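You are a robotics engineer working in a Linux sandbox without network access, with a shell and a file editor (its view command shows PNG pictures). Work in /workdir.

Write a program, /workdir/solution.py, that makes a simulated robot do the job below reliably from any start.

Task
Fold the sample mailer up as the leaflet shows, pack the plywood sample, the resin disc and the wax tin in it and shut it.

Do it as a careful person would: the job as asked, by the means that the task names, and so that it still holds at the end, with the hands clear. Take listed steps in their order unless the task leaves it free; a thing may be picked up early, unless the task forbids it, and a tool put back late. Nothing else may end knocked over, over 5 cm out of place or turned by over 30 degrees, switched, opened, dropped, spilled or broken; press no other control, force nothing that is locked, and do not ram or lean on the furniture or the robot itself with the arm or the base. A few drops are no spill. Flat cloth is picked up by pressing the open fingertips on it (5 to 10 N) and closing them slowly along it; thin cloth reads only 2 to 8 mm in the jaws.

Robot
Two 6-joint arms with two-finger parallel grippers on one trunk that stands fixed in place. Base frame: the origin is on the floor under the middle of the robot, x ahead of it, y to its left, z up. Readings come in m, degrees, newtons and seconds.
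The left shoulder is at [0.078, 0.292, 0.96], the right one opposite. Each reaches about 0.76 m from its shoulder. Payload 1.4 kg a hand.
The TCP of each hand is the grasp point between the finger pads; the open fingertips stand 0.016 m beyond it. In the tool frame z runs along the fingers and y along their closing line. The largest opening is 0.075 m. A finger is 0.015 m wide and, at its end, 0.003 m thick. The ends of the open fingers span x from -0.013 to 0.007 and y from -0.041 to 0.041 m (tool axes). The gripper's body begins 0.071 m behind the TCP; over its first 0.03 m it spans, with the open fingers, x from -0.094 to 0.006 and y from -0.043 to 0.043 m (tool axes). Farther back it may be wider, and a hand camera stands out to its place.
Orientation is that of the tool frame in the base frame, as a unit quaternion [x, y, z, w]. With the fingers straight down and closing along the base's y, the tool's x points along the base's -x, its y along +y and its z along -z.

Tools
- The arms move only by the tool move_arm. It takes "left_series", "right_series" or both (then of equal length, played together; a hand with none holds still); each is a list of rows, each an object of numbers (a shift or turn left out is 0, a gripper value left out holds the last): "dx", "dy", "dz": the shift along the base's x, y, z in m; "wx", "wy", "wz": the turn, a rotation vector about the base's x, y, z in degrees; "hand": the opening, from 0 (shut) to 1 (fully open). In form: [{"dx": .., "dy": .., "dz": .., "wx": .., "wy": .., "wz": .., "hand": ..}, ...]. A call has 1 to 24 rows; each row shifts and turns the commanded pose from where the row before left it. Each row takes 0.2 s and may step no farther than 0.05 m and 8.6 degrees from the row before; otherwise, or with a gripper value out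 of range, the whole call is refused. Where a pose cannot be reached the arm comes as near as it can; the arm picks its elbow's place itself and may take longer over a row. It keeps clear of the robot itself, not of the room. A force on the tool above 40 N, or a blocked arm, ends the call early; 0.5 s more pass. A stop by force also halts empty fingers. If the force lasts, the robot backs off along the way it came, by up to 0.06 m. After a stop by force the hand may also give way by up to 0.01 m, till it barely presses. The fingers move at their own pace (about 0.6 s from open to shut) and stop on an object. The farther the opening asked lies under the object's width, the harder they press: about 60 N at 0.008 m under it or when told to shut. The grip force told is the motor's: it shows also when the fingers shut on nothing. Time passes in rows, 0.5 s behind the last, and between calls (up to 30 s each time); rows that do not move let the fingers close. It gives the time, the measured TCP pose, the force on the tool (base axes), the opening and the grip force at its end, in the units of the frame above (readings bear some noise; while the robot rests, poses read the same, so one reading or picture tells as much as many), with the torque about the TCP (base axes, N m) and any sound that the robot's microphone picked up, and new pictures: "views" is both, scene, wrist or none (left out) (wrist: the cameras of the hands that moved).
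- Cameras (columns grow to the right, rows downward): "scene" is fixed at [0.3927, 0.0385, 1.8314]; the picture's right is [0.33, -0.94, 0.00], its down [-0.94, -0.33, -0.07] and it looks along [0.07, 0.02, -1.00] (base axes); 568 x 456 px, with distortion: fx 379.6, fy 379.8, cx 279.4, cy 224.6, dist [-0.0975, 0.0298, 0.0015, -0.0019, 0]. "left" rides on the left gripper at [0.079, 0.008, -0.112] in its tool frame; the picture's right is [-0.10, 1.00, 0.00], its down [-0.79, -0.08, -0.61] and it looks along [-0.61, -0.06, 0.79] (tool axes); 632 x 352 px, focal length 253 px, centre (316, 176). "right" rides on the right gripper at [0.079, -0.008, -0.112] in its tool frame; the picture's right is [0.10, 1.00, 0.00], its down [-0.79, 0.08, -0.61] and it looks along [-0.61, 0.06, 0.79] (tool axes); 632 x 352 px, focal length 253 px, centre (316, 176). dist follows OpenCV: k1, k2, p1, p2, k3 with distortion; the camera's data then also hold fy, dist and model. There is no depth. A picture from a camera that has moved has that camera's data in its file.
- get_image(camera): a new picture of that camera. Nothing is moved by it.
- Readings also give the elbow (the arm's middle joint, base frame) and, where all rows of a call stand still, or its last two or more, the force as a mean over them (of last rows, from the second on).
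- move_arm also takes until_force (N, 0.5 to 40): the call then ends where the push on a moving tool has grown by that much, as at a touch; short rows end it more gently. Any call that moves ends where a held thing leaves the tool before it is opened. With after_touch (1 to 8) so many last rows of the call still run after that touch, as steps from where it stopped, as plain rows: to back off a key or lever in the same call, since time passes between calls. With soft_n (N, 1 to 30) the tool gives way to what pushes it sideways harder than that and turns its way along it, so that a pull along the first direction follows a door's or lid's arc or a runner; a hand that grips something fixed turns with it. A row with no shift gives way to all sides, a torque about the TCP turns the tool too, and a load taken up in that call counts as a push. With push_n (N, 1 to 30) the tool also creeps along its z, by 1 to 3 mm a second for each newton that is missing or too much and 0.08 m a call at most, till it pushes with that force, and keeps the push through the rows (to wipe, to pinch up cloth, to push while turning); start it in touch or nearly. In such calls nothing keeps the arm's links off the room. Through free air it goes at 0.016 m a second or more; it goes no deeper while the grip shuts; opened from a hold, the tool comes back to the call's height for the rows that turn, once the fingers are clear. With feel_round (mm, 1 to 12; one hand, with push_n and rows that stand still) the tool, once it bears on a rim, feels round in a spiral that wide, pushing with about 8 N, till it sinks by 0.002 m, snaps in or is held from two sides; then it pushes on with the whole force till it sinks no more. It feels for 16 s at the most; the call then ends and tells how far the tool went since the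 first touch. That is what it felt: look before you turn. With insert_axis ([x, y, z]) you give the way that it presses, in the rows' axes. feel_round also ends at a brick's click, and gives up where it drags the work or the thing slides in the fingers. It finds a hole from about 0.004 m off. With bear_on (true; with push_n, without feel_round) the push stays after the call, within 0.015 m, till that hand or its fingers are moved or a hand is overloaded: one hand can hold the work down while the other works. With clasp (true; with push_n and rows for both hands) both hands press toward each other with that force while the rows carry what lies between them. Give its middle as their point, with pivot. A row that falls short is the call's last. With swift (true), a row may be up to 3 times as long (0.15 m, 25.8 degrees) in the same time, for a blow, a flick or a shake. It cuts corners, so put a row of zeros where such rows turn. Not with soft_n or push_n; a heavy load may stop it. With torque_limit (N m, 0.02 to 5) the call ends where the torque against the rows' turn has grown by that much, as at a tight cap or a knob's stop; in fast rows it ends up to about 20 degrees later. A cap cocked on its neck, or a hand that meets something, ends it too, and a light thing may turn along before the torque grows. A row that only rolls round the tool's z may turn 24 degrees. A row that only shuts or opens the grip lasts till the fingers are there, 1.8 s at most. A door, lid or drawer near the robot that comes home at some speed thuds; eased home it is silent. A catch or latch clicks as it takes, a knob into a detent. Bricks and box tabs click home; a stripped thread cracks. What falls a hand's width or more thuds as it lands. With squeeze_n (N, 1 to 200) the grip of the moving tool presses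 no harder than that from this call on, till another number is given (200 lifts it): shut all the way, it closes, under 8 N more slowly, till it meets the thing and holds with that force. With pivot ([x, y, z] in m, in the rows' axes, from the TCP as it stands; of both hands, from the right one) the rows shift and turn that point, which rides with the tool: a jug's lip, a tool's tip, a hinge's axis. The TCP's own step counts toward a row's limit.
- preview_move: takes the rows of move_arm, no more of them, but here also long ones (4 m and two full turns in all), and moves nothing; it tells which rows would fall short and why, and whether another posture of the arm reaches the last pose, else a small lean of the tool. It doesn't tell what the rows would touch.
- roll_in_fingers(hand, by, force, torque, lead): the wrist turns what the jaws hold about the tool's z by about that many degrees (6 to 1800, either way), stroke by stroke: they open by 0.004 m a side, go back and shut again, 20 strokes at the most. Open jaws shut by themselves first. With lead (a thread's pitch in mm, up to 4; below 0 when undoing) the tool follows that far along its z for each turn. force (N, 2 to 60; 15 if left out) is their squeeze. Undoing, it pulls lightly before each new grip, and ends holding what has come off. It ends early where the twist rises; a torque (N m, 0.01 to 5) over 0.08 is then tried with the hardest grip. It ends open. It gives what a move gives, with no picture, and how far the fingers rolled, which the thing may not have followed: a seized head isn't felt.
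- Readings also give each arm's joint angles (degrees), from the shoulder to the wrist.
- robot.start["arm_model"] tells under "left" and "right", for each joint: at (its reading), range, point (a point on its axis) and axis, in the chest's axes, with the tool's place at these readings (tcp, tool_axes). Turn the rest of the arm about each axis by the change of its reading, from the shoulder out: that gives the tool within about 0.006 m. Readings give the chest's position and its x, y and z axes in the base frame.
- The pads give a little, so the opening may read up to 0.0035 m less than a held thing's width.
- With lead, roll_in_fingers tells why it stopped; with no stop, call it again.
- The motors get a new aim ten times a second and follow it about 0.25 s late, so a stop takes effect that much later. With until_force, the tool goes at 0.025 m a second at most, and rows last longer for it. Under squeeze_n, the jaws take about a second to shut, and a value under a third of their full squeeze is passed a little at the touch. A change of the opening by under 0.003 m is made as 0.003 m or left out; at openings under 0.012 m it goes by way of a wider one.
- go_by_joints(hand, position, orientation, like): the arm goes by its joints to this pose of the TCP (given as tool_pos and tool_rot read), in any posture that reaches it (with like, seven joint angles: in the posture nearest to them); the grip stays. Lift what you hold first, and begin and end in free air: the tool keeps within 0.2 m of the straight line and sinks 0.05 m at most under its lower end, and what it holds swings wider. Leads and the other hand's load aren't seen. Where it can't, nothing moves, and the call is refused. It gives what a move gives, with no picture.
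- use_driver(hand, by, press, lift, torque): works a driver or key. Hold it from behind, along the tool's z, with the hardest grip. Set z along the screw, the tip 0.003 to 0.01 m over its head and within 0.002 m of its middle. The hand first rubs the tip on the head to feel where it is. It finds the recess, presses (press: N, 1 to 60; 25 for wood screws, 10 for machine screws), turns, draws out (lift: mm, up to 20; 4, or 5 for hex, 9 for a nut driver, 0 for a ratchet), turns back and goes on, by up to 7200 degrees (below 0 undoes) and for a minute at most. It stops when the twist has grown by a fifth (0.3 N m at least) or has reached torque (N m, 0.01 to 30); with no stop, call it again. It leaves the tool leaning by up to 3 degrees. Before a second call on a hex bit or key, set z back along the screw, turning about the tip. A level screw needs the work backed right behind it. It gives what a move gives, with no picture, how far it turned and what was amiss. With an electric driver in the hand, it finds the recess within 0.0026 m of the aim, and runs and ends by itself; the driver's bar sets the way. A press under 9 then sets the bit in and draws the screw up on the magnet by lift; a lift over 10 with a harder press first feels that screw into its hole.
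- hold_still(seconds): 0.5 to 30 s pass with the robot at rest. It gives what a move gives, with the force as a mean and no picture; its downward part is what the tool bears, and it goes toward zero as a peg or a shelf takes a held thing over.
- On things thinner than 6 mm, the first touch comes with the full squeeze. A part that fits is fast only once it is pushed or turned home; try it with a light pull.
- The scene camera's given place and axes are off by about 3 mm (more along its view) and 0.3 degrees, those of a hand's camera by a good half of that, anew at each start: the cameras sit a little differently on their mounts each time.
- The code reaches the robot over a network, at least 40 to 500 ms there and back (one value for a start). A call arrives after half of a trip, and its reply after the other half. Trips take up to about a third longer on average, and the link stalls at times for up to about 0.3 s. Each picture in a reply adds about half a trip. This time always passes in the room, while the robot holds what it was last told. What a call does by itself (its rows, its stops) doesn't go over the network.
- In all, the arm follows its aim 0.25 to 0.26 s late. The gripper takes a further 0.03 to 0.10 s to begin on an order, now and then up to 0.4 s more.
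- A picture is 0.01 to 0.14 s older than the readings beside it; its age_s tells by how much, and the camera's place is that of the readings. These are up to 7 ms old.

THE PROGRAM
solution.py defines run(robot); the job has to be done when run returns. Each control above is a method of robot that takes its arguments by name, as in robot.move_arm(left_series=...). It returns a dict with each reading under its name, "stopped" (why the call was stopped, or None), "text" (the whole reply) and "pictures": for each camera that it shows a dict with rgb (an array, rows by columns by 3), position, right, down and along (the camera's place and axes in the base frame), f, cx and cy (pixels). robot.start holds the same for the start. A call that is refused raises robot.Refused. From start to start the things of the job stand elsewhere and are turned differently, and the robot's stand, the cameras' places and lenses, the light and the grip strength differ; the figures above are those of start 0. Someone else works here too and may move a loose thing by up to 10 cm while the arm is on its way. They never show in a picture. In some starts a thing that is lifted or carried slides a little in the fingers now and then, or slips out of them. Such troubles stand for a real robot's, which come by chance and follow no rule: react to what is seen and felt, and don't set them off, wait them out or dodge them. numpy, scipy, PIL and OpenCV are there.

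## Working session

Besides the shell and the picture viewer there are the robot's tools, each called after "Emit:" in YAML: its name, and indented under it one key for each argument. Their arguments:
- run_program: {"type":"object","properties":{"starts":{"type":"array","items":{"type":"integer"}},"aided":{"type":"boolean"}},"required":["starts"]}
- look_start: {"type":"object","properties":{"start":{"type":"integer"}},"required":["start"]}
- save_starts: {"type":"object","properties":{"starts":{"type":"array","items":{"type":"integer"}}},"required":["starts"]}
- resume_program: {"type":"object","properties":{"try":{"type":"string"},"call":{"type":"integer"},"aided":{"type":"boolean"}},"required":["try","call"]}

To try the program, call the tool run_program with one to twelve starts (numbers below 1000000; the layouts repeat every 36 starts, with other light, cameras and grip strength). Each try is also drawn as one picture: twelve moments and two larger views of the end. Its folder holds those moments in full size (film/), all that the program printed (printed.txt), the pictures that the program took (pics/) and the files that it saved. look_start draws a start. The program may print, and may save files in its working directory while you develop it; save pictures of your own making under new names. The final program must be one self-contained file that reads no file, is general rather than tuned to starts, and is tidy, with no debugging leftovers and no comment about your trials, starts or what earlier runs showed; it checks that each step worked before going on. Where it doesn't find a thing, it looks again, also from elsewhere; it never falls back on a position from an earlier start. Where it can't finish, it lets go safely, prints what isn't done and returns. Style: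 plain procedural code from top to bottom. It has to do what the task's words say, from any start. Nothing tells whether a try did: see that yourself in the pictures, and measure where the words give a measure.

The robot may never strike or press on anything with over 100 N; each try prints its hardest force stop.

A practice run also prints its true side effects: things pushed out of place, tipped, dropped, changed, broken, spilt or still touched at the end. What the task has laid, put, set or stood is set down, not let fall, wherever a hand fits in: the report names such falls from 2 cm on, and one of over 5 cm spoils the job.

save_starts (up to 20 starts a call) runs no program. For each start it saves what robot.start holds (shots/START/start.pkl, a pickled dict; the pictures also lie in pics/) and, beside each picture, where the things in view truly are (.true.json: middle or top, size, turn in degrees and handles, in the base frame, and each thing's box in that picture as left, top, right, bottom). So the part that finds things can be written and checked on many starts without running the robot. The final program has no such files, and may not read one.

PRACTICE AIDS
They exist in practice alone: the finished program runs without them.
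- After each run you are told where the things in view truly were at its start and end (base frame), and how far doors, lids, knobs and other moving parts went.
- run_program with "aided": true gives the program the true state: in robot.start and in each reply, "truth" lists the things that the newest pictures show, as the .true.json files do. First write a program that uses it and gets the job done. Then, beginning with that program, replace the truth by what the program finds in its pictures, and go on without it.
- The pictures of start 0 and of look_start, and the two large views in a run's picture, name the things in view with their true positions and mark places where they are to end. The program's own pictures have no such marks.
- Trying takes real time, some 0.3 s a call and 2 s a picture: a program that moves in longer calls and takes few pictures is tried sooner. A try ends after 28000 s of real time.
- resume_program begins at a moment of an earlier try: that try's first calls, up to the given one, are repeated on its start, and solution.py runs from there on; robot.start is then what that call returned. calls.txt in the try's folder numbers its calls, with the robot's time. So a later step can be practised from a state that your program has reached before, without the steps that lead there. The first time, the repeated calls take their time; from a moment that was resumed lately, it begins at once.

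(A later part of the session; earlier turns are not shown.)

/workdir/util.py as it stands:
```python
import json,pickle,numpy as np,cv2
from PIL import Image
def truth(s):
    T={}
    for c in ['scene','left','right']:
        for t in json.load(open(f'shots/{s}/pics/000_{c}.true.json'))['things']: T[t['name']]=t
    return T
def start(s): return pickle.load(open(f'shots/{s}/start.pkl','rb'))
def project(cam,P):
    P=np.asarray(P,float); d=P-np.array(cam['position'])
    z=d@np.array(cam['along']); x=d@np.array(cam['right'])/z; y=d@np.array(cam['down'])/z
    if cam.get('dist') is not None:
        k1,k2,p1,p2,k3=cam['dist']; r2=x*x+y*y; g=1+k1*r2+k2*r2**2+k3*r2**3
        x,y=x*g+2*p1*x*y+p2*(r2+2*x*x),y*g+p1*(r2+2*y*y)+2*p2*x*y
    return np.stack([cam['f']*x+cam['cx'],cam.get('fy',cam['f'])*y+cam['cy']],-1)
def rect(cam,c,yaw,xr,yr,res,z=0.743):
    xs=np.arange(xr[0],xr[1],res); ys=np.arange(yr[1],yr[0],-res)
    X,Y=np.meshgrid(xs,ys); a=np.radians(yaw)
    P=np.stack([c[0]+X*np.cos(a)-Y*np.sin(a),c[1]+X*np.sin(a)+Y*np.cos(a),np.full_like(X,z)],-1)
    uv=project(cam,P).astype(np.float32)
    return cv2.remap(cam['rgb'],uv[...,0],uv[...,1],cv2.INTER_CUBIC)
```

View /workdir/v/a.png

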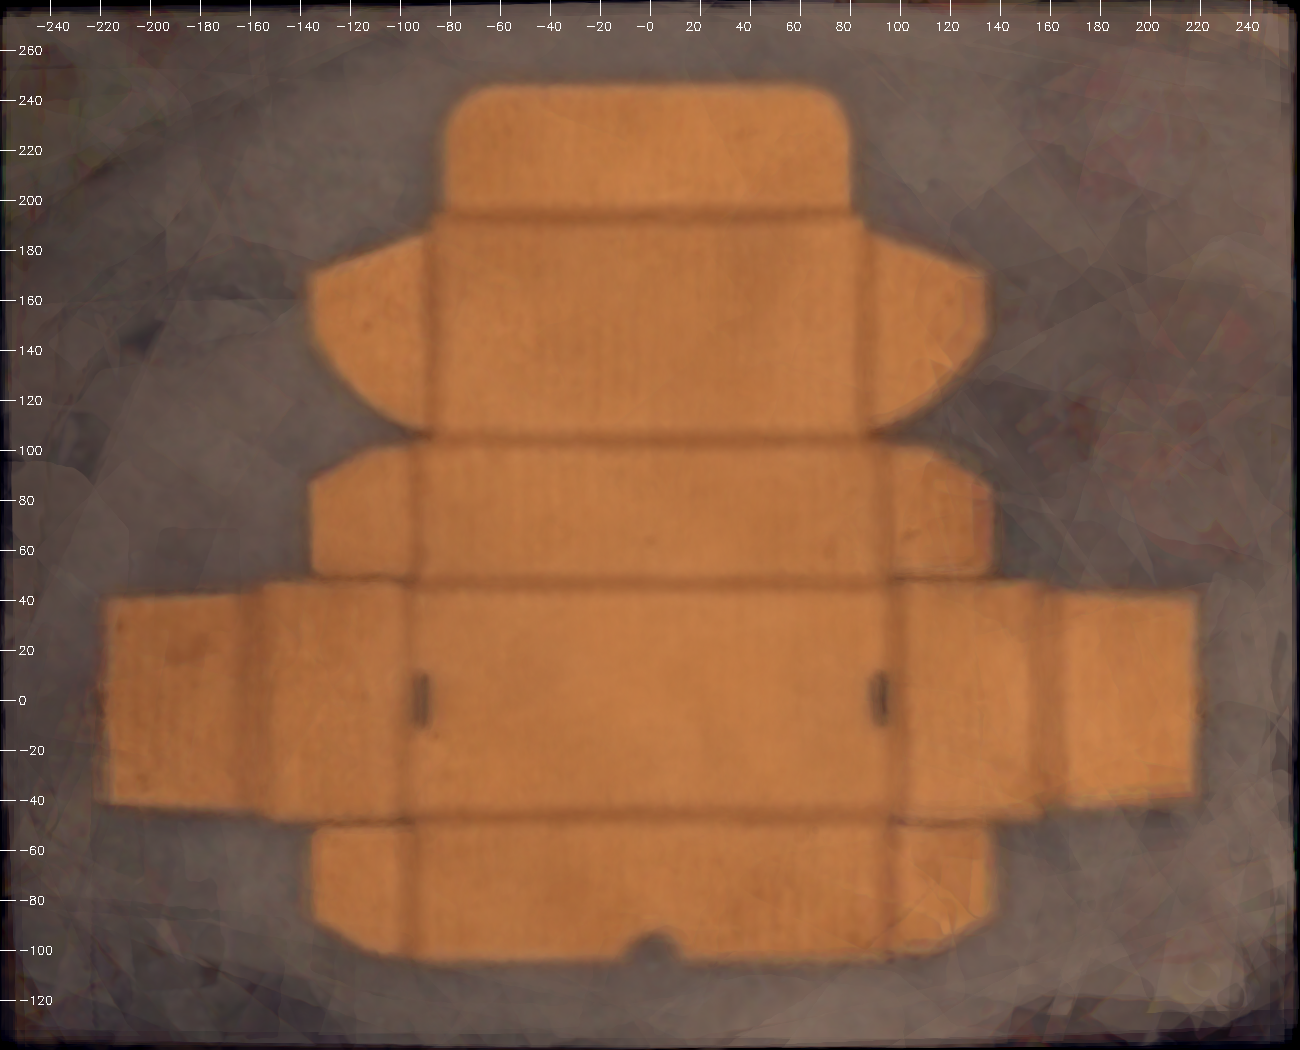

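```bash
cd /workdir
cat > solution.py <<'E'
import numpy as np, time, os
from scipy.spatial.transform import Rotation as Rot
def show(r,tag):
    print(tag, r['time'], 'L',r['left_tool_pos'],r['left_tool_rot'],r['left_force'],'R',r['right_tool_pos'],r['right_tool_rot'],r['right_force'],r['stopped'])
def run(robot):
    print(os.getcwd(), os.listdir('.'))
    r=robot.start; show(r,'start')
    print(r.get('truth'))
    t=time.time()
    r=robot.move_arm(left_series=[{'dy':0.02}]*3); print(r['text']); print(r.keys())
    for i in range(3):
        r=robot.move_arm(left_series=[{}]); show(r,'zero')
    for i in range(4):
        r=robot.move_arm(left_series=[{'dx':0.002}]); show(r,'dx2')
    for i in range(4):
        r=robot.move_arm(left_series=[{'dx':-0.002}]); show(r,'dx-2')
    for i in range(4):
        r=robot.move_arm(left_series=[{'dz':-0.002}]); show(r,'dz-2')
    for i in range(4):
        r=robot.move_arm(left_series=[{'dz':0.002}]); show(r,'dz2')
    for i in range(4):
        r=robot.move_arm(left_series=[{'dy':-0.002}]); show(r,'dy-2')
    print('real',time.time()-t)
    r=robot.move_arm(left_series=[{'dx':0.008,'dy':-0.008,'wy':-4,'dz':-0.004}]*20,views='wrist'); show(r,'leaflet')
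    print(r['text'])
    r=robot.move_arm(left_series=[{'dx':0.008,'dy':-0.002,'dz':-0.004}]*10,views='wrist'); show(r,'leaflet')
    r=robot.move_arm(left_series=[{'dx':-0.008,'dy':0.002,'dz':0.004}]*10); show(r,'leaflet')
    r=robot.move_arm(left_series=[{'dx':-0.008,'dy':0.004,'wy':4,'dz':0.004}]*20); show(r,'back')
    r=robot.move_arm(left_series=[{'wz':-4.5,'dz':-0.004,'dy':-0.004}]*20,views='both'); show(r,'turn')
    r=robot.move_arm(left_series=[{'wx':-4,'dz':-0.003,'dy':-0.004}]*10,views='wrist'); show(r,'turn')
    r=robot.move_arm(right_series=[{'wz':4.5,'hand':0}]*20); show(r,'turn')
    r=robot.get_image(camera='left')
    print(r['text'])
    print('real',time.time()-t)
E
```

```text
(no output)
```

Emit:
run_program:
  starts: [1]
  aided: true

```text
start 1: the program ran to its end; ended at 47 s after 32 calls; force stops 0; side effects: none; picture: runs/003_start1/film.png
truly, at the start (base frame, m): sample mailer middle [0.42, 0.087, 0.741], turned -91.0 degrees; plywood sample middle [0.5, -0.09, 0.749], turned 105.0 degrees; sample mailer inside top [0.424, 0.087, 0.743], turned -91.0 degrees; resin disc middle [0.323, -0.116, 0.748], turned 153.0 degrees; wax tin middle [0.495, 0.36, 0.749], turned 127.0 degrees; sample mailer right front ear middle [0.343, -0.026, 0.741], turned to -0.0 degrees (shut 90.0, open 0.0); sample mailer right inner wall middle [0.415, -0.104, 0.741], turned to -0.0 degrees (shut 90.0, open 0.0); sample mailer right wall top middle [0.416, -0.073, 0.741], turned to -0.0 degrees (shut 90.0, open 0.0); sample mailer right outer wall middle [0.417, -0.04, 0.741], turned to -0.0 degrees (shut 90.0, open 0.0); sample mailer right back ear middle [0.491, -0.029, 0.741], turned to 0.0 degrees (shut 90.0,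 open 0.0); sample mailer front wall middle [0.345, 0.089, 0.741], turned to 0.0 degrees (shut 90.0, open 0.0); sample mailer left front ear middle [0.348, 0.204, 0.741], turned to -0.0 degrees (shut 90.0, open 0.0); sample mailer left wall top middle [0.423, 0.247, 0.741], turned to -0.0 degrees (shut 90.0, open 0.0); sample mailer left outer wall middle [0.423, 0.215, 0.741], turned to -0.0 degrees (shut 90.0, open 0.0); sample mailer left inner wall middle [0.424, 0.278, 0.741], turned to -0.0 degrees (shut 90.0, open 0.0); sample mailer back wall middle [0.495, 0.085, 0.741], turned to -0.0 degrees (shut 90.0, open 0.0)
truly, at the end (base frame, m): sample mailer middle [0.42, 0.087, 0.741], turned -91.0 degrees; plywood sample middle [0.5, -0.09, 0.749], turned 105.0 degrees; sample mailer inside top [0.424, 0.087, 0.743], turned -91.0 degrees; resin disc middle [0.323, -0.116, 0.748], turned 153.0 degrees; wax tin middle [0.495, 0.36, 0.749], turned 127.0 degrees; sample mailer front wall middle [0.345, 0.089, 0.741], turned to 0.0 degrees (shut 90.0, open 0.0); sample mailer right front ear middle [0.343, -0.026, 0.741], turned to -0.0 degrees (shut 90.0, open 0.0); sample mailer right inner wall middle [0.415, -0.104, 0.741], turned to -0.0 degrees (shut 90.0, open 0.0); sample mailer right wall top middle [0.416, -0.073, 0.741], turned to -0.0 degrees (shut 90.0, open 0.0); sample mailer right outer wall middle [0.417, -0.04, 0.741], turned to -0.0 degrees (shut 90.0, open 0.0); sample mailer left outer wall middle [0.423, 0.215, 0.741], turned to -0.0 degrees (shut 90.0, open 0.0); sample mailer back wall middle [0.495, 0.085, 0.741], turned to -0.0 degrees (shut 90.0, open 0.0); sample mailer left wall top middle [0.423, 0.247, 0.741], turned to -0.0 degrees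 (shut 90.0, open 0.0); sample mailer right back ear middle [0.491, -0.029, 0.741], turned to 0.0 degrees (shut 90.0, open 0.0); sample mailer left back ear middle [0.496, 0.2, 0.741], turned to 0.0 degrees (shut 90.0, open 0.0); sample mailer left inner wall middle [0.424, 0.278, 0.741], turned to -0.0 degrees (shut 90.0, open 0.0)
truly, parts that move: sample mailer right front ear turns from 90 (shut) to 0 (open) degrees: -0 at the start, -0 to -0 on the way, -0 at the end; sample mailer right inner wall turns from 90 (shut) to 0 (open) degrees: -0 at the start, -0 to -0 on the way, -0 at the end; sample mailer right wall top turns from 90 (shut) to 0 (open) degrees: -0 at the start, -0 to -0 on the way, -0 at the end; sample mailer right outer wall turns from 90 (shut) to 0 (open) degrees: -0 at the start, -0 to -0 on the way, -0 at the end; sample mailer right back ear turns from 90 (shut) to 0 (open) degrees: 0 at the start, 0 to 0 on the way, 0 at the end; sample mailer front wall turns from 90 (shut) to 0 (open) degrees: 0 at the start, 0 to 0 on the way, 0 at the end; sample mailer left front ear turns from 90 (shut) to 0 (open) degrees: -0 at the start, -0 to -0 on the way, -0 at the end; sample mailer left wall top turns from 90 (shut) to 0 (open) degrees: -0 at the start, -0 to -0 on the way, -0 at the end
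.003] [2.4, -0.1, 2.2] R [0.3159, -0.1101, 0.9519] [-0.002, 1.0, 0.0, 0.001] [0.0, 0.3, -0.7] None
dy-2 18.3 L [0.3169, 0.2935, 1.0266] [0.002, 1.0, 0.003, 0.002] [1.3, 0.6, 1.1] R [0.3159, -0.1101, 0.9519] [-0.002, 1.0, 0.0, 0.001] [-0.4, -0.1, 0.1] None
dy-2 19.1 L [0.3172, 0.2922, 1.0263] [0.002, 1.0, 0.003, 0.002] [-3.8, 0.9, -2.7] R [0.3159, -0.1101, 0.9519] [-0.002, 1.0, 0.0, 0.001] [0.6, -0.3, -0.4] None
dy-2 19.9 L [0.317, 0.2902, 1.0265] [0.003, 1.0, 0.003, 0.002] [-1.7, 0.7, -1.3] R [0.3159, -0.1101, 0.9519] [-0.002, 1.0, 0.0, 0.001] [-0.1, -0.3, 0.0] None
real 21.62942361831665
leaflet 24.5 L [0.477, 0.1285, 0.9469] [0.0, 0.766, 0.001, 0.643] [-0.9, 1.8, 1.8] R [0.3159, -0.1101, 0.9519] [-0.002, 1.0, 0.0, 0.001] [-0.8, -0.4, 0.7] None
time: 24.5
left_tool_pos: [0.477, 0.1285, 0.9469]
left_tool_rot: [0.0, 0.766, 0.001, 0.643]
left_force: [-0.9, 1.8, 1.8]
left_moment: [-0.01, 0.05, -0.05]
left_opening: 0.075
left_grip_force: 0.0
left_joint angles: [33.4, 10.6, 0.0, 140.4, -49.1, 122.9, 6.4]
left_elbow: [0.117, 0.2622, 1.219]
right_tool_pos: [0.3159, -0.1101, 0.9519]
right_tool_rot: [-0.002, 1.0, 0.0, 0.001]
right_force: [-0.8, -0.4, 0.7]
right_moment: [0.01, 0.03, 0.0]
right_opening: 0.075
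right_grip_force: 0.1
right_joint angles: [32.4, 18.4, 0.0, 89.6, 72.0, 90.1, 32.2]
right_elbow: [0.1472, -0.2451, 1.211]
left joints allow a turn about the tool's z of: [120.0, -110.0]
chest position: [-0.0, 0.0, 0.9599]
chest axes: [[1.0, 0.0, 0.0], [0.0, 1.0, 0.0], [0.0, 0.0, 1.0]]
leaflet 27.2 L [0.5566, 0.1076, 0.9074] [-0.002, 0.764, 0.001, 0.645] [-2.4, 0.6, 0.7] R [0.3159, -0.1101, 0.9519] [-0.002, 1.0, 0.0, 0.001] [-0.8, 0.8, 1.4] None
leaflet 29.9 L [0.4782, 0.1286, 0.947] [0.002, 0.765, 0.002, 0.644] [3.5, -1.3, -2.6] R [0.3159, -0.1101, 0.9519] [-0.002, 1.0, 0.0, 0.001] [-0.3, -0.2, -0.9] None
back 34.5 L [0.3168, 0.2093, 1.0264] [-0.003, 1.0, 0.001, 0.003] [-3.1, 0.2, -2.6] R [0.3159, -0.1101, 0.9519] [-0.002, 1.0, 0.0, 0.001] [-0.1, 0.6, -0.1] None
turn 39.1 L [0.3172, 0.1288, 0.9477] [0.706, 0.708, -0.001, 0.002] [0.7, 0.1, 1.6] R [0.3159, -0.1101, 0.9519] [-0.002, 1.0, 0.0, 0.001] [-0.3, -0.7, 0.4] None
turn 41.9 L [0.317, 0.0898, 0.9155] [0.663, 0.666, -0.24, 0.242] [1.7, -0.6, 0.9] R [0.3159, -0.1101, 0.9518] [-0.002, 1.0, 0.0, 0.001] [-0.5, 0.6, -0.4] None
turn 46.5 L [0.3169, 0.0899, 0.9154] [0.664, 0.666, -0.24, 0.242] [0.6, 0.0, 1.1] R [0.3163, -0.1106, 0.951] [-0.707, 0.708, -0.001, -0.001] [3.9, 3.9, 1.4] None
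taken
real 51.6684672832489
```

```bash
cd /workdir; ls -R runs | head -50; cut -c1-210 runs/003_start1/printed.txt | head -60; cat runs/003_start1/calls.txt | head -5; python3 -c "
from PIL import Image
import glob
fs=sorted(glob.glob('runs/003_start1/pics/*.png'))[3:];print(fs)
W=Image.new('RGB',(632*2,352*2+456))
for i,f in enumerate(fs[:6]): W.paste(Image.open(f),((i%2)*632,(i//2)*352))
W.save('v/a.png')"
```

```text
runs:
003_start1

runs/003_start1:
calls.txt
film
film.png
pics
printed.txt
solution.py

runs/003_start1/film:
00_0s.png
01_5s.png
02_5s.png
03_11s.png
04_17s.png
05_25s.png
06_25s.png
07_30s.png
08_39s.png
09_47s.png
10_47s.png
11_47s.png

runs/003_start1/pics:
000_left.json
000_left.png
000_right.json
000_right.png
000_scene.json
000_scene.png
028_left.json
028_left.png
030_left.json
030_left.png
034_left.json
034_left.png
034_scene.json
034_scene.png
035_left.json
035_left.png
038_left.json
038_left.png
/workdir/runs/003_start1 ['.link', 'solution.py', 'printed.txt', 'pics']
start 0.0 L [0.3172, 0.2368, 1.0265] [0.001, 1.0, 0.002, 0.001] [0.1, 0.5, -0.2] R [0.3158, -0.1101, 0.9518] [-0.002, 1.0, 0.0, 0.001] [-0.2, 0.5, 0.6] None
[{'name': 'sample mailer', 'centre': [0.42, 0.087, 0.741], 'size': [0.196, 0.093, 0.003], 'yaw': -91.0, 'tilt': 0, 'foot_top_z': [0.74, 0.743]}, {'name': 'plywood sample', 'centre': [0.5, -0.09, 0.749], 'size':
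time: 1.2
left_tool_pos: [0.3176, 0.2964, 1.0271]
left_tool_rot: [-0.001, 1.0, 0.004, 0.001]
left_force: [4.0, 0.7, 1.5]
left_moment: [0.04, 0.01, 0.05]
left_opening: 0.075
left_grip_force: 0.1
left_joint angles: [0.9, 7.2, 0.0, 86.1, 86.6, 90.4, 1.0]
left_elbow: [0.113, 0.299, 1.2219]
right_tool_pos: [0.3157, -0.1101, 0.9518]
right_tool_rot: [-0.002, 1.0, 0.0, 0.001]
right_force: [-0.8, -0.8, -0.3]
right_moment: [-0.01, 0.0, -0.01]
right_opening: 0.075
right_grip_force: 0.0
right_joint angles: [32.4, 18.4, 0.0, 89.6, 72.0, 90.1, 32.2]
right_elbow: [0.1472, -0.2451, 1.211]
left joints allow a turn about the tool's z of: [120.0, -120.0]
chest position: [-0.0, 0.0, 0.9599]
chest axes: [[1.0, 0.0, 0.0], [0.0, 1.0, 0.0], [0.0, 0.0, 1.0]]
dict_keys(['stopped', 'text', 'time', 'left_tool_pos', 'left_tool_rot', 'left_force', 'left_moment', 'left_opening', 'left_grip_force', 'left_joint angles', 'left_elbow', 'right_tool_pos', 'right_tool_rot', 'ri
zero 2.0 L [0.3175, 0.2964, 1.0271] [-0.001, 1.0, 0.004, 0.0] [2.3, -0.9, 1.5] R [0.3158, -0.1101, 0.9518] [-0.002, 1.0, 0.0, 0.001] [-1.5, -0.9, -0.9] None
zero 2.8 L [0.3175, 0.2964, 1.0271] [-0.001, 1.0, 0.004, 0.0] [1.6, -0.6, 0.9] R [0.3158, -0.1101, 0.9518] [-0.002, 1.0, 0.0, 0.001] [-1.6, -1.1, -0.1] None
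zero 3.6 L [0.3175, 0.2964, 1.0271] [-0.001, 1.0, 0.004, 0.0] [1.3, -0.5, 0.7] R [0.3158, -0.1101, 0.9518] [-0.002, 1.0, 0.0, 0.001] [-1.3, -0.2, -0.6] None
dx2 4.5 L [0.3194, 0.2971, 1.0272] [-0.001, 1.0, 0.004, 0.001] [-2.0, 0.6, -2.7] R [0.3158, -0.1101, 0.9518] [-0.002, 1.0, 0.0, 0.001] [-0.9, -0.8, -0.5] None
dx2 5.3 L [0.3208, 0.2974, 1.0273] [-0.002, 1.0, 0.004, 0.002] [-3.3, -1.2, -2.2] R [0.3158, -0.1101, 0.9519] [-0.002, 1.0, 0.0, 0.001] [-0.4, 0.4, -0.9] None
dx2 6.1 L [0.3229, 0.2974, 1.0273] [-0.002, 1.0, 0.004, 0.002] [-2.4, 0.3, -2.4] R [0.3158, -0.1101, 0.9519] [-0.002, 1.0, 0.0, 0.001] [-0.3, -0.5, -0.2] None
dx2 6.9 L [0.3251, 0.2971, 1.0273] [-0.001, 1.0, 0.003, 0.003] [-4.4, 0.3, -1.3] R [0.3158, -0.1101, 0.9519] [-0.002, 1.0, 0.0, 0.001] [-0.6, -0.6, -0.5] None
dx-2 7.7 L [0.3235, 0.297, 1.0263] [-0.001, 1.0, 0.003, 0.001] [2.2, -0.8, 1.1] R [0.3158, -0.1101, 0.9519] [-0.002, 1.0, 0.0, 0.001] [-1.0, -0.7, -0.6] None
dx-2 8.5 L [0.3211, 0.2971, 1.0263] [-0.001, 1.0, 0.003, 0.001] [3.9, -0.1, 2.1] R [0.3158, -0.1101, 0.9519] [-0.002, 1.0, 0.0, 0.001] [-0.8, -0.1, -0.3] None
dx-2 9.3 L [0.32, 0.2972, 1.0261] [-0.001, 1.0, 0.003, 0.0] [2.3, -0.7, 1.0] R [0.3158, -0.1101, 0.9519] [-0.002, 1.0, 0.0, 0.001] [-0.2, 0.0, -0.2] None
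dx-2 10.2 L [0.3169, 0.2967, 1.026] [0.0, 1.0, 0.003, 0.0] [3.7, 0.0, 1.7] R [0.3158, -0.1101, 0.9519] [-0.002, 1.0, 0.0, 0.001] [-0.5, 0.3, -0.6] None
dz-2 11.0 L [0.3168, 0.2976, 1.0248] [-0.001, 1.0, 0.003, 0.0] [2.4, -1.0, 1.6] R [0.3158, -0.1101, 0.9519] [-0.002, 1.0, 0.0, 0.001] [-0.4, -0.7, -0.5] None
dz-2 11.8 L [0.3168, 0.2973, 1.0225] [0.0, 1.0, 0.003, -0.001] [2.4, -0.1, 2.3] R [0.3158, -0.1101, 0.9519] [-0.002, 1.0, 0.0, 0.001] [0.1, -0.5, -0.3] None
dz-2 12.6 L [0.3165, 0.2975, 1.0201] [0.0, 1.0, 0.003, -0.001] [2.6, 0.3, 1.6] R [0.3158, -0.1101, 0.9519] [-0.002, 1.0, 0.0, 0.001] [-0.4, -0.6, -0.1] None
dz-2 13.4 L [0.3169, 0.2972, 1.0185] [0.0, 1.0, 0.003, 0.0] [2.7, -0.5, 2.1] R [0.3159, -0.1101, 0.9519] [-0.002, 1.0, 0.0, 0.001] [-1.0, -0.3, -0.6] None
dz2 14.2 L [0.3171, 0.2969, 1.0192] [0.001, 1.0, 0.004, 0.001] [-1.4, 0.4, -1.4] R [0.3159, -0.1101, 0.9519] [-0.002, 1.0, 0.0, 0.001] [-0.5, -0.3, -0.3] None
dz2 15.0 L [0.3169, 0.2967, 1.0218] [0.001, 1.0, 0.004, 0.002] [-3.2, -0.6, -2.2] R [0.3159, -0.1101, 0.9519] [-0.002, 1.0, 0.0, 0.001] [-0.3, -0.1, -1.5] None
dz2 15.8 L [0.3165, 0.2966, 1.0241] [0.001, 1.0, 0.004, 0.002] [2.5, -0.1, 1.8] R [0.3159, -0.1101, 0.9519] [-0.002, 1.0, 0.0, 0.001] [0.6, 0.2, -0.4] None
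dz2 16.7 L [0.3177, 0.2969, 1.0261] [0.001, 1.0, 0.003, 0.003] [-3.2, 0.6, -2.1] R [0.3159, -0.1101, 0.9519] [-0.002, 1.0, 0.0, 0.001] [-0.2, -0.2, -0.5] None
dy-2 17.5 L [0.3173, 0.2956, 1.0267] [0.001, 1.0, 0.003, 0.003] [2.4, -0.1, 2.2] R [0.3159, -0.1101, 0.9519] [-0.002, 1.0, 0.0, 0.001] [0.0, 0.3, -0.7] None
dy-2 18.3 L [0.3169, 0.2935, 1.0266] [0.002, 1.0, 0.003, 0.002] [1.3, 0.6, 1.1] R [0.3159, -0.1101, 0.9519] [-0.002, 1.0, 0.0, 0.001] [-0.4, -0.1, 0.1] None
dy-2 19.1 L [0.3172, 0.2922, 1.0263] [0.002, 1.0, 0.003, 0.002] [-3.8, 0.9, -2.7] R [0.3159, -0.1101, 0.9519] [-0.002, 1.0, 0.0, 0.001] [0.6, -0.3, -0.4] None
dy-2 19.9 L [0.317, 0.2902, 1.0265] [0.003, 1.0, 0.003, 0.002] [-1.7, 0.7, -1.3] R [0.3159, -0.1101, 0.9519] [-0.002, 1.0, 0.0, 0.001] [-0.1, -0.3, 0.0] None
real 21.62942361831665
leaflet 24.5 L [0.477, 0.1285, 0.9469] [0.0, 0.766, 0.001, 0.643] [-0.9, 1.8, 1.8] R [0.3159, -0.1101, 0.9519] [-0.002, 1.0, 0.0, 0.001] [-0.8, -0.4, 0.7] None
time: 24.5
left_tool_pos: [0.477, 0.1285, 0.9469]
left_tool_rot: [0.0, 0.766, 0.001, 0.643]
left_force: [-0.9, 1.8, 1.8]
left_moment: [-0.01, 0.05, -0.05]
left_opening: 0.075
left_grip_force: 0.0
left_joint angles: [33.4, 10.6, 0.0, 140.4, -49.1, 122.9, 6.4]
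left_elbow: [0.117, 0.2622, 1.219]
right_tool_pos: [0.3159, -0.1101, 0.9519]
right_tool_rot: [-0.002, 1.0, 0.0, 0.001]
1 1.2 s move_arm
2 2.0 s move_arm
3 2.8 s move_arm
4 3.6 s move_arm
5 4.5 s move_arm
['runs/003_start1/pics/028_left.png', 'runs/003_start1/pics/030_left.png', 'runs/003_start1/pics/034_left.png', 'runs/003_start1/pics/034_scene.png', 'runs/003_start1/pics/035_left.png', 'runs/003_start1/pics/038_left.png']
```

View /workdir/runs/003_start1/film.png

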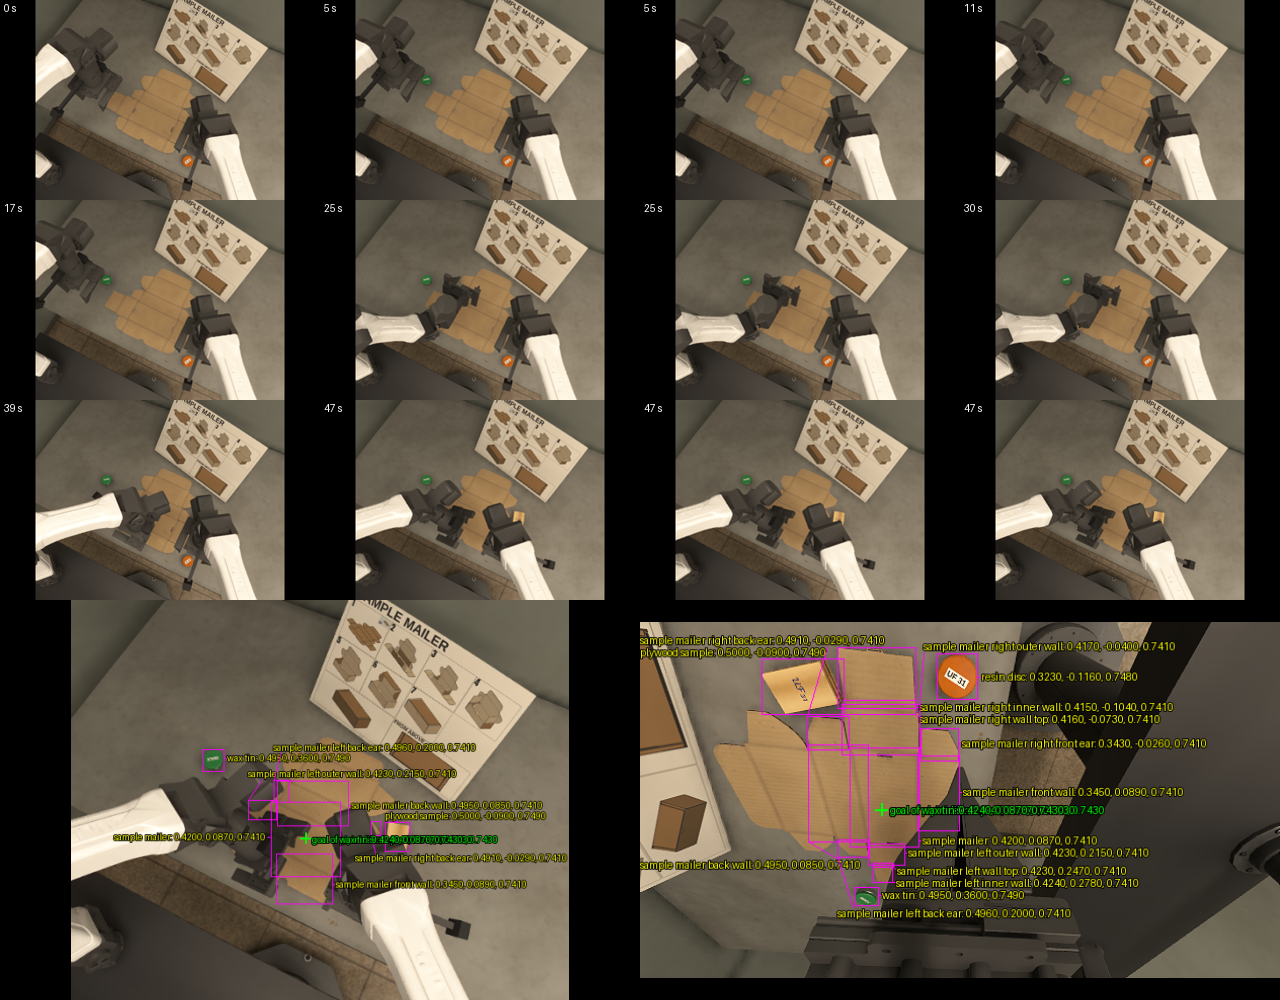

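View /workdir/v/a.png

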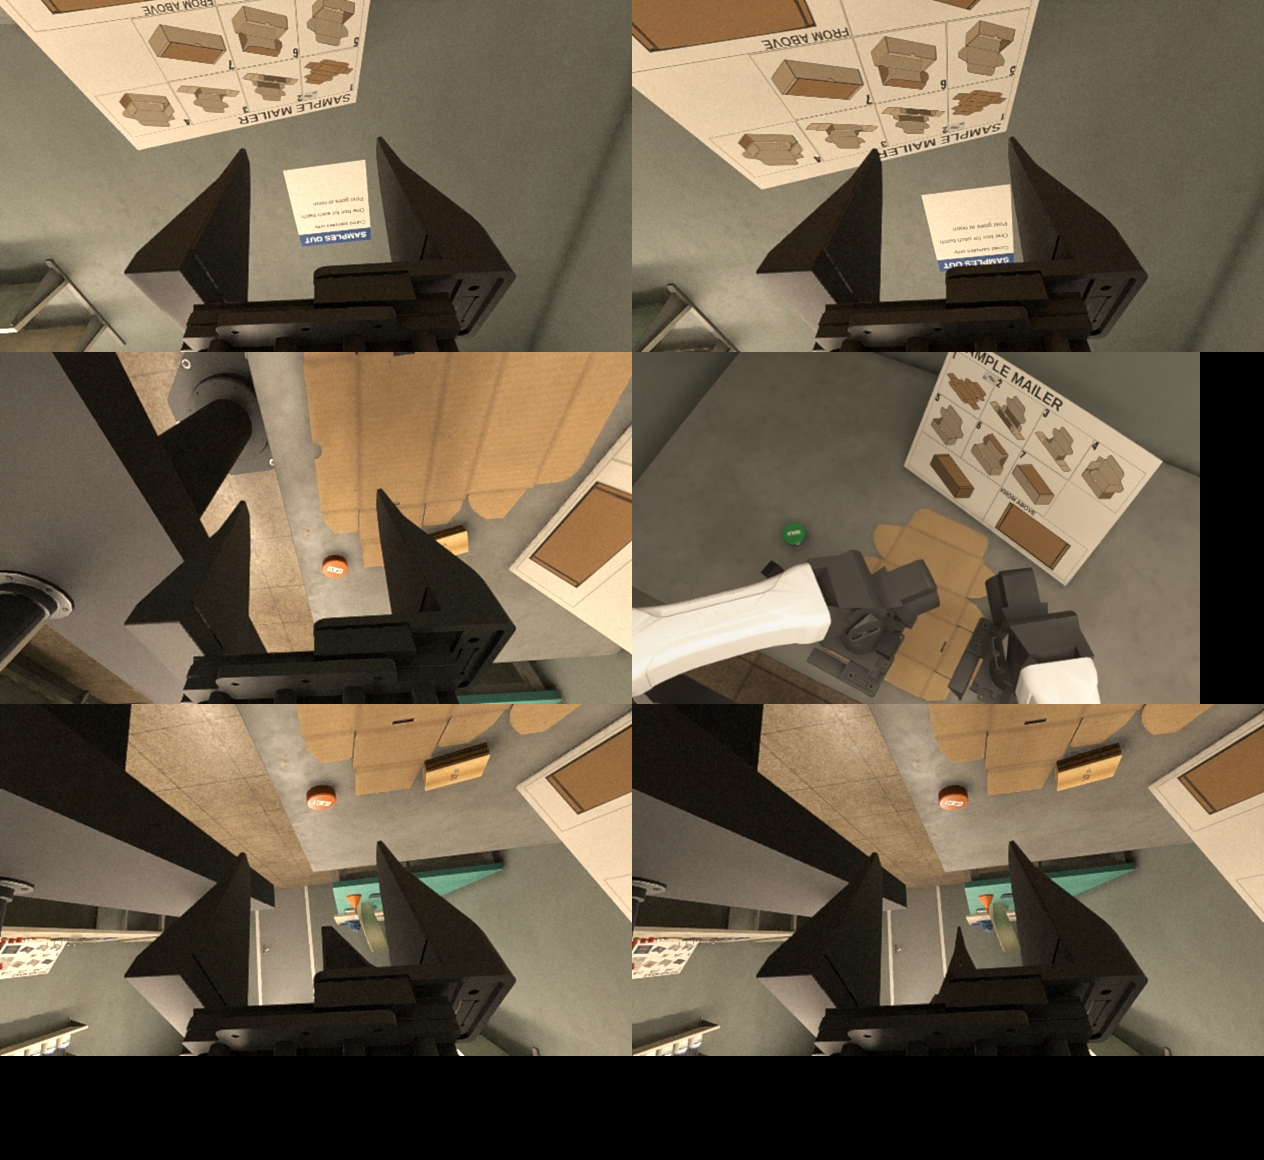

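```bash
cd /workdir
cat > lib0.py <<'E'
import numpy as np, time, os, pickle
from scipy.spatial.transform import Rotation as Rot
np.set_printoptions(precision=4,suppress=True,linewidth=200)
DOWN=np.diag([-1.,1,-1])
def rv(v): return Rot.from_rotvec(np.radians(v)).as_matrix()
def ori(yaw=0,pitch=0,roll=0):
    "yaw about z, after pitch (tips go along heading) and roll (tips go left of heading)"
    return rv([0,0,yaw])@rv([roll,0,0])@rv([0,-pitch,0])@DOWN
G={'log':[]}
def reading(h):
    r=G['r']; return np.array(r[h+'_tool_pos']),Rot.from_quat(r[h+'_tool_rot']).as_matrix()
def init(robot):
    G['robot']=robot; G['r']=robot.start
    for h in('left','right'): G[h]=reading(h)
def keep(r,tag=''):
    G['r']=r; G['log'].append((tag,{k:v for k,v in r.items()},G['left'],G['right']))
def save(): pickle.dump(G['log'],open('log.pkl','wb'))
def go(left=None,right=None,v=0.15,w=35,tag='',**kw):
    T={h:t for h,t in(('left',left),('right',right)) if t is not None}
    n=1
    for h,t in T.items():
        n=max(n,np.linalg.norm(np.array(t[0])-G[h][0])/(v*.2),np.degrees(Rot.from_matrix(t[1]@G[h][1].T).magnitude())/(w*.2))
    n=int(np.ceil(n)); S={}
    for h,t in T.items():
        d=(np.array(t[0])-G[h][0])/n; q=np.degrees(Rot.from_matrix(t[1]@G[h][1].T).as_rotvec())/n
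        row=dict(dx=d[0],dy=d[1],dz=d[2],wx=q[0],wy=q[1],wz=q[2])
        if len(t)>2: row['hand']=t[2]
        S[h+'_series']=[{k:float(x) for k,x in row.items()}]*n; G[h]=(np.array(t[0],float),t[1])
    views=kw.pop('views',None)
    for i in range(0,n,24):
        if views and i+24>=n: kw['views']=views
        r=G['robot'].move_arm(**{k:s[i:i+24] for k,s in S.items()},**kw); keep(r,tag)
    print(tag,r['time'],*[f"{h[0]} err {(reading(h)[0]-G[h][0])*1000} F {r[h+'_force']}" for h in T],r['stopped'])
    return r
E
cat lib0.py > solution.py; cat >> solution.py <<'E'
def run(robot):
    init(robot)
    go(left=([0.32,0.3,0.95],ori(-60),0.),right=([0.3,-0.25,0.95],ori(0),1))
    for p,o in [([0.42,0.09,0.88],ori(0,-20)),([0.42,0.09,0.80],ori(0,0)),([0.42,0.09,0.80],ori(-90,0)),([0.42,0.25,0.79],ori(-90,0)),([0.42,0.25,0.79],ori(-90,30)),([0.42,0.22,0.79],ori(-90,-30)),([0.5,0.2,0.79],ori(90,-10)),([0.33,0.15,0.79],ori(0,30)),([0.42,0.09,0.80],ori(0,0))]:
        go(left=(p,o),views='wrist',tag='cal')
    go(left=([0.36,0.13,0.95],ori(-90,35),1),right=([0.36,-0.05,0.9],ori(0),1),views='wrist',tag='look')
    go(left=([0.36,0.13,0.95],ori(-90,35),1),right=([0.36,-0.05,0.9],ori(90),1),views='wrist',tag='look')
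    go(left=([0.36,0.13,0.95],ori(-90,35),1),right=([0.36,-0.05,0.9],ori(90),0),views='wrist',tag='look')
    go(left=([0.36,0.13,0.95],ori(-90,35),1),right=([0.36,-0.05,0.9],ori(45),0),views='wrist',tag='look')
    save()
E
```

```text
(no output)
```

Emit:
run_program:
  starts: [1,15]
  aided: true

```text
start 1: the program ran to its end; ended at 37 s after 15 calls; force stops 0; side effects: none; picture: runs/004_start1/film.png
truly, at the start (base frame, m): sample mailer middle [0.42, 0.087, 0.741], turned -91.0 degrees; plywood sample middle [0.5, -0.09, 0.749], turned 105.0 degrees; sample mailer inside top [0.424, 0.087, 0.743], turned -91.0 degrees; resin disc middle [0.323, -0.116, 0.748], turned 153.0 degrees; wax tin middle [0.495, 0.36, 0.749], turned 127.0 degrees; sample mailer right front ear middle [0.343, -0.026, 0.741], turned to -0.0 degrees (shut 90.0, open 0.0); sample mailer right inner wall middle [0.415, -0.104, 0.741], turned to -0.0 degrees (shut 90.0, open 0.0); sample mailer right wall top middle [0.416, -0.073, 0.741], turned to -0.0 degrees (shut 90.0, open 0.0); sample mailer right outer wall middle [0.417, -0.04, 0.741], turned to -0.0 degrees (shut 90.0, open 0.0); sample mailer right back ear middle [0.491, -0.029, 0.741], turned to 0.0 degrees (shut 90.0, open 0.0); sample mailer front wall middle [0.345, 0.089, 0.741], turned to 0.0 degrees (shut 90.0, open 0.0); sample mailer left front ear middle [0.348, 0.204, 0.741], turned to -0.0 degrees (shut 90.0, open 0.0); sample mailer left wall top middle [0.423, 0.247, 0.741], turned to -0.0 degrees (shut 90.0, open 0.0); sample mailer left outer wall middle [0.423, 0.215, 0.741], turned to -0.0 degrees (shut 90.0, open 0.0); sample mailer left inner wall middle [0.424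, 0.278, 0.741], turned to -0.0 degrees (shut 90.0, open 0.0); sample mailer back wall middle [0.495, 0.085, 0.741], turned to -0.0 degrees (shut 90.0, open 0.0)
truly, at the end (base frame, m): sample mailer middle [0.42, 0.087, 0.741], turned -91.0 degrees; plywood sample middle [0.5, -0.09, 0.749], turned 105.0 degrees; sample mailer inside top [0.424, 0.087, 0.743], turned -91.0 degrees; resin disc middle [0.323, -0.116, 0.748], turned 153.0 degrees; wax tin middle [0.495, 0.36, 0.749], turned 127.0 degrees; sample mailer right front ear middle [0.343, -0.026, 0.741], turned to -0.0 degrees (shut 90.0, open 0.0); sample mailer right outer wall middle [0.417, -0.04, 0.741], turned to -0.0 degrees (shut 90.0, open 0.0); sample mailer right wall top middle [0.416, -0.073, 0.741], turned to -0.0 degrees (shut 90.0, open 0.0); sample mailer right inner wall middle [0.415, -0.104, 0.741], turned to -0.0 degrees (shut 90.0, open 0.0); sample mailer front wall middle [0.345, 0.089, 0.741], turned to 0.0 degrees (shut 90.0, open 0.0); sample mailer right back ear middle [0.491, -0.029, 0.741], turned to 0.0 degrees (shut 90.0, open 0.0); sample mailer left front ear middle [0.348, 0.204, 0.741], turned to -0.0 degrees (shut 90.0, open 0.0); sample mailer left outer wall middle [0.423, 0.215, 0.741], turned to -0.0 degrees (shut 90.0, open 0.0); sample mailer left wall top middle [0.423, 0.247, 0.741], turned to -0.0 degrees (shut 90.0, open 0.0); sample mailer back wall middle [0.495, 0.085, 0.741], turned to -0.0 degrees (shut 90.0, open 0.0); sample mailer left inner wall middle [0.424, 0.278, 0.741], turned to -0.0 degrees (shut 90.0, open 0.0)
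truly, parts that move: sample mailer right front ear turns from 90 (shut) to 0 (open) degrees: -0 at the start, -0 to -0 on the way, -0 at the end; sample mailer right inner wall turns from 90 (shut) to 0 (open) degrees: -0 at the start, -0 to -0 on the way, -0 at the end; sample mailer right wall top turns from 90 (shut) to 0 (open) degrees: -0 at the start, -0 to -0 on the way, -0 at the end; sample mailer right outer wall turns from 90 (shut) to 0 (open) degrees: -0 at the start, -0 to -0 on the way, -0 at the end; sample mailer right back ear turns from 90 (shut) to 0 (open) degrees: 0 at the start, 0 to 0 on the way, 0 at the end; sample mailer front wall turns from 90 (shut) to 0 (open) degrees: 0 at the start, 0 to 0 on the way, 0 at the end; sample mailer left front ear turns from 90 (shut) to 0 (open) degrees: -0 at the start, -0 to -0 on the way, -0 at the end; sample mailer left wall top turns from 90 (shut) to 0 (open) degrees: -0 at the start, -0 to -0 on the way, -0 at the end
 2.4 l err [-0.3 -0.9  0.2] F [-0.3, 0.8, -0.9] r err [-1.2 -0.2 -0.9] F [-1.4, 0.0, -2.7] None
cal 4.6 l err [-24.5  48.4  14.2] F [-0.7, 0.4, -0.7] None
cal 5.9 l err [-24.5  46.1  11.9] F [3.1, -1.2, -0.6] None
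cal 9.2 l err [-24.6  47.5  12.5] F [2.4, -1.8, -0.6] None
cal 11.0 l err [-25.6  46.8  13.3] F [2.7, -0.2, 0.1] None
cal 12.7 l err [-25.   46.2  13.7] F [-4.3, -2.1, 1.0] None
cal 15.3 l err [-24.4  45.7  13.1] F [-4.1, 2.3, 1.5] None
cal 21.8 l err [-24.4  47.   13.4] F [4.4, 0.2, -0.9] None
cal 25.2 l err [-14.4  48.4  12.9] F [1.3, -0.8, -0.3] None
cal 26.9 l err [-14.5  47.9  13.8] F [-4.2, 2.1, 0.0] None
look 30.4 l err [-13.3  48.4  12.9] F [3.3, -0.5, 1.6] r err [-0.6  0.1  0.3] F [-4.4, -3.3, -0.9] None
look 33.7 l err [-13.4  48.4  12.8] F [1.4, -0.4, -0.1] r err [-0.7  1.1 -1.3] F [5.2, 4.1, 0.0] None
look 35.1 l err [-13.5  48.4  12.8] F [0.8, -1.0, 0.7] r err [ 0.1  0.9 -1. ] F [0.2, -0.9, -0.8] None
look 37.2 l err [-13.5  48.4  12.8] F [0.8, 0.0, 0.3] r err [ 0.   0.7 -0.2] F [-3.9, -3.0, -1.6] None

start 15: the program ran to its end; ended at 39 s after 15 calls; force stops 0; side effects: none; picture: runs/004_start15/film.png
truly, at the start (base frame, m): sample mailer middle [0.393, 0.075, 0.741], turned -89.0 degrees; plywood sample middle [0.452, -0.227, 0.749], turned -45.0 degrees; sample mailer inside top [0.397, 0.075, 0.743], turned -89.0 degrees; resin disc middle [0.531, -0.104, 0.748], turned 92.0 degrees; wax tin middle [0.273, 0.337, 0.749], turned 83.0 degrees; sample mailer right front ear middle [0.32, -0.041, 0.741], turned to -0.0 degrees (shut 90.0, open 0.0); sample mailer left front ear middle [0.318, 0.189, 0.741], turned to -0.0 degrees (shut 90.0, open 0.0); sample mailer left outer wall middle [0.392, 0.202, 0.741], turned to -0.0 degrees (shut 90.0, open 0.0); sample mailer right outer wall middle [0.394, -0.053, 0.741], turned to -0.0 degrees (shut 90.0, open 0.0); sample mailer right wall top middle [0.395, -0.085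, 0.741], turned to -0.0 degrees (shut 90.0, open 0.0); sample mailer left wall top middle [0.392, 0.235, 0.741], turned to -0.0 degrees (shut 90.0, open 0.0); sample mailer right inner wall middle [0.395, -0.116, 0.741], turned to -0.0 degrees (shut 90.0, open 0.0); sample mailer front wall middle [0.318, 0.074, 0.741], turned to 0.0 degrees (shut 90.0, open 0.0); sample mailer left inner wall middle [0.391, 0.266, 0.741], turned to -0.0 degrees (shut 90.0, open 0.0); sample mailer left back ear middle [0.466, 0.191, 0.741], turned to 0.0 degrees (shut 90.0, open 0.0); sample mailer back wall middle [0.469, 0.076, 0.741], turned to -0.0 degrees (shut 90.0, open 0.0)
truly, at the end (base frame, m): sample mailer middle [0.393, 0.075, 0.741], turned -89.0 degrees; plywood sample middle [0.452, -0.227, 0.749], turned -45.0 degrees; sample mailer inside top [0.397, 0.075, 0.743], turned -89.0 degrees; resin disc middle [0.531, -0.104, 0.748], turned 92.0 degrees; wax tin middle [0.273, 0.337, 0.749], turned 83.0 degrees; sample mailer right front ear middle [0.32, -0.041, 0.741], turned to -0.0 degrees (shut 90.0, open 0.0); sample mailer right outer wall middle [0.394, -0.053, 0.741], turned to -0.0 degrees (shut 90.0, open 0.0); sample mailer right wall top middle [0.395, -0.085, 0.741], turned to -0.0 degrees (shut 90.0, open 0.0); sample mailer right inner wall middle [0.395, -0.116, 0.741], turned to -0.0 degrees (shut 90.0, open 0.0); sample mailer right back ear middle [0.468, -0.039, 0.741], turned to 0.0 degrees (shut 90.0, open 0.0); sample mailer front wall middle [0.318, 0.074, 0.741], turned to 0.0 degrees (shut 90.0, open 0.0); sample mailer back wall middle [0.469, 0.076, 0.741], turned to -0.0 degrees (shut 90.0, open 0.0); sample mailer left front ear middle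 [0.318, 0.189, 0.741], turned to -0.0 degrees (shut 90.0, open 0.0); sample mailer left outer wall middle [0.392, 0.202, 0.741], turned to -0.0 degrees (shut 90.0, open 0.0); sample mailer left wall top middle [0.392, 0.235, 0.741], turned to -0.0 degrees (shut 90.0, open 0.0); sample mailer left inner wall middle [0.391, 0.266, 0.741], turned to -0.0 degrees (shut 90.0, open 0.0)
truly, parts that move: sample mailer right front ear turns from 90 (shut) to 0 (open) degrees: -0 at the start, -0 to -0 on the way, -0 at the end; sample mailer left front ear turns from 90 (shut) to 0 (open) degrees: -0 at the start, -0 to -0 on the way, -0 at the end; sample mailer left outer wall turns from 90 (shut) to 0 (open) degrees: -0 at the start, -0 to -0 on the way, -0 at the end; sample mailer right outer wall turns from 90 (shut) to 0 (open) degrees: -0 at the start, -0 to -0 on the way, -0 at the end; sample mailer right wall top turns from 90 (shut) to 0 (open) degrees: -0 at the start, -0 to -0 on the way, -0 at the end; sample mailer left wall top turns from 90 (shut) to 0 (open) degrees: -0 at the start, -0 to -0 on the way, -0 at the end; sample mailer right inner wall turns from 90 (shut) to 0 (open) degrees: -0 at the start, -0 to -0 on the way, -0 at the end; sample mailer front wall turns from 90 (shut) to 0 (open) degrees: 0 at the start, 0 to 0 on the way, 0 at the end
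 2.4 l err [-1.2 -0.7 -0.5] F [4.0, -2.1, 1.0] r err [0.1 0.7 1.8] F [3.7, 0.8, 1.4] None
cal 4.5 l err [-24.5  54.   17.9] F [-6.3, 3.6, -1.5] None
cal 5.9 l err [-24.6  53.1  18.3] F [2.7, -0.7, 0.0] None
cal 9.2 l err [-26.7  53.6  16. ] F [1.6, 0.0, 0.5] None
cal 11.2 l err [-26.3  53.5  16.6] F [3.6, -0.4, -1.2] None
cal 13.0 l err [-24.4  54.5  16.8] F [-3.5, -1.2, 0.3] None
cal 15.7 l err [-26.3  52.8  16.9] F [-1.4, 0.6, 0.5] None
cal 22.4 l err [-25.7  54.2  15.6] F [6.2, -0.8, -1.3] None
cal 25.9 l err [-14.6  56.7  16.8] F [2.9, -2.0, -0.7] None
cal 27.7 l err [-15.3  57.4  16.6] F [-3.6, 1.9, -0.7] None
look 31.3 l err [-13.3  56.8  16.6] F [3.2, -1.8, -0.9] r err [-3.   0.1 -0.7] F [-4.0, -3.6, -1.2] None
look 34.8 l err [-13.7  56.5  17. ] F [1.4, -0.2, -0.6] r err [-0.5 -0.2 -1.3] F [3.2, 2.3, -0.2] None
look 36.3 l err [-13.8  56.5  16.9] F [1.1, -0.3, 0.3] r err [ 0.  -0.3 -0.3] F [-1.8, -1.1, -0.2] None
look 38.5 l err [-13.8  56.5  16.9] F [1.2, 0.6, 0.7] r err [-0.5  0.4  0.1] F [0.3, 0.7, -0.2] None
```

```bash
cd /workdir; ls runs; cat > mont.py <<'E'
import sys,glob
from PIL import Image,ImageDraw
def mont(fs,out='v/a.png',cols=3,scale=1):
    ims=[Image.open(f) if isinstance(f,str) else Image.fromarray(f) for f in fs]
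    w=int(max(i.width for i in ims)*scale);h=int(max(i.height for i in ims)*scale)
    W=Image.new('RGB',(w*cols,h*((len(ims)+cols-1)//cols)))
    for k,i in enumerate(ims):
        W.paste(i.resize((int(i.width*scale),int(i.height*scale)),Image.LANCZOS),((k%cols)*w,(k//cols)*h))
        if isinstance(fs[k],str): ImageDraw.Draw(W).text(((k%cols)*w+3,(k//cols)*h+3),fs[k].split('/')[-1],fill=(255,255,0))
    W.save(out)
if __name__=='__main__': mont(sys.argv[3:],cols=int(sys.argv[1]),scale=float(sys.argv[2]))
E
d=$(ls -d runs/*start1 | tail -1); python3 mont.py 3 1 $(ls $d/pics/*left.png | tail -13)
```

```text
003_start1
004_start1
004_start15
```

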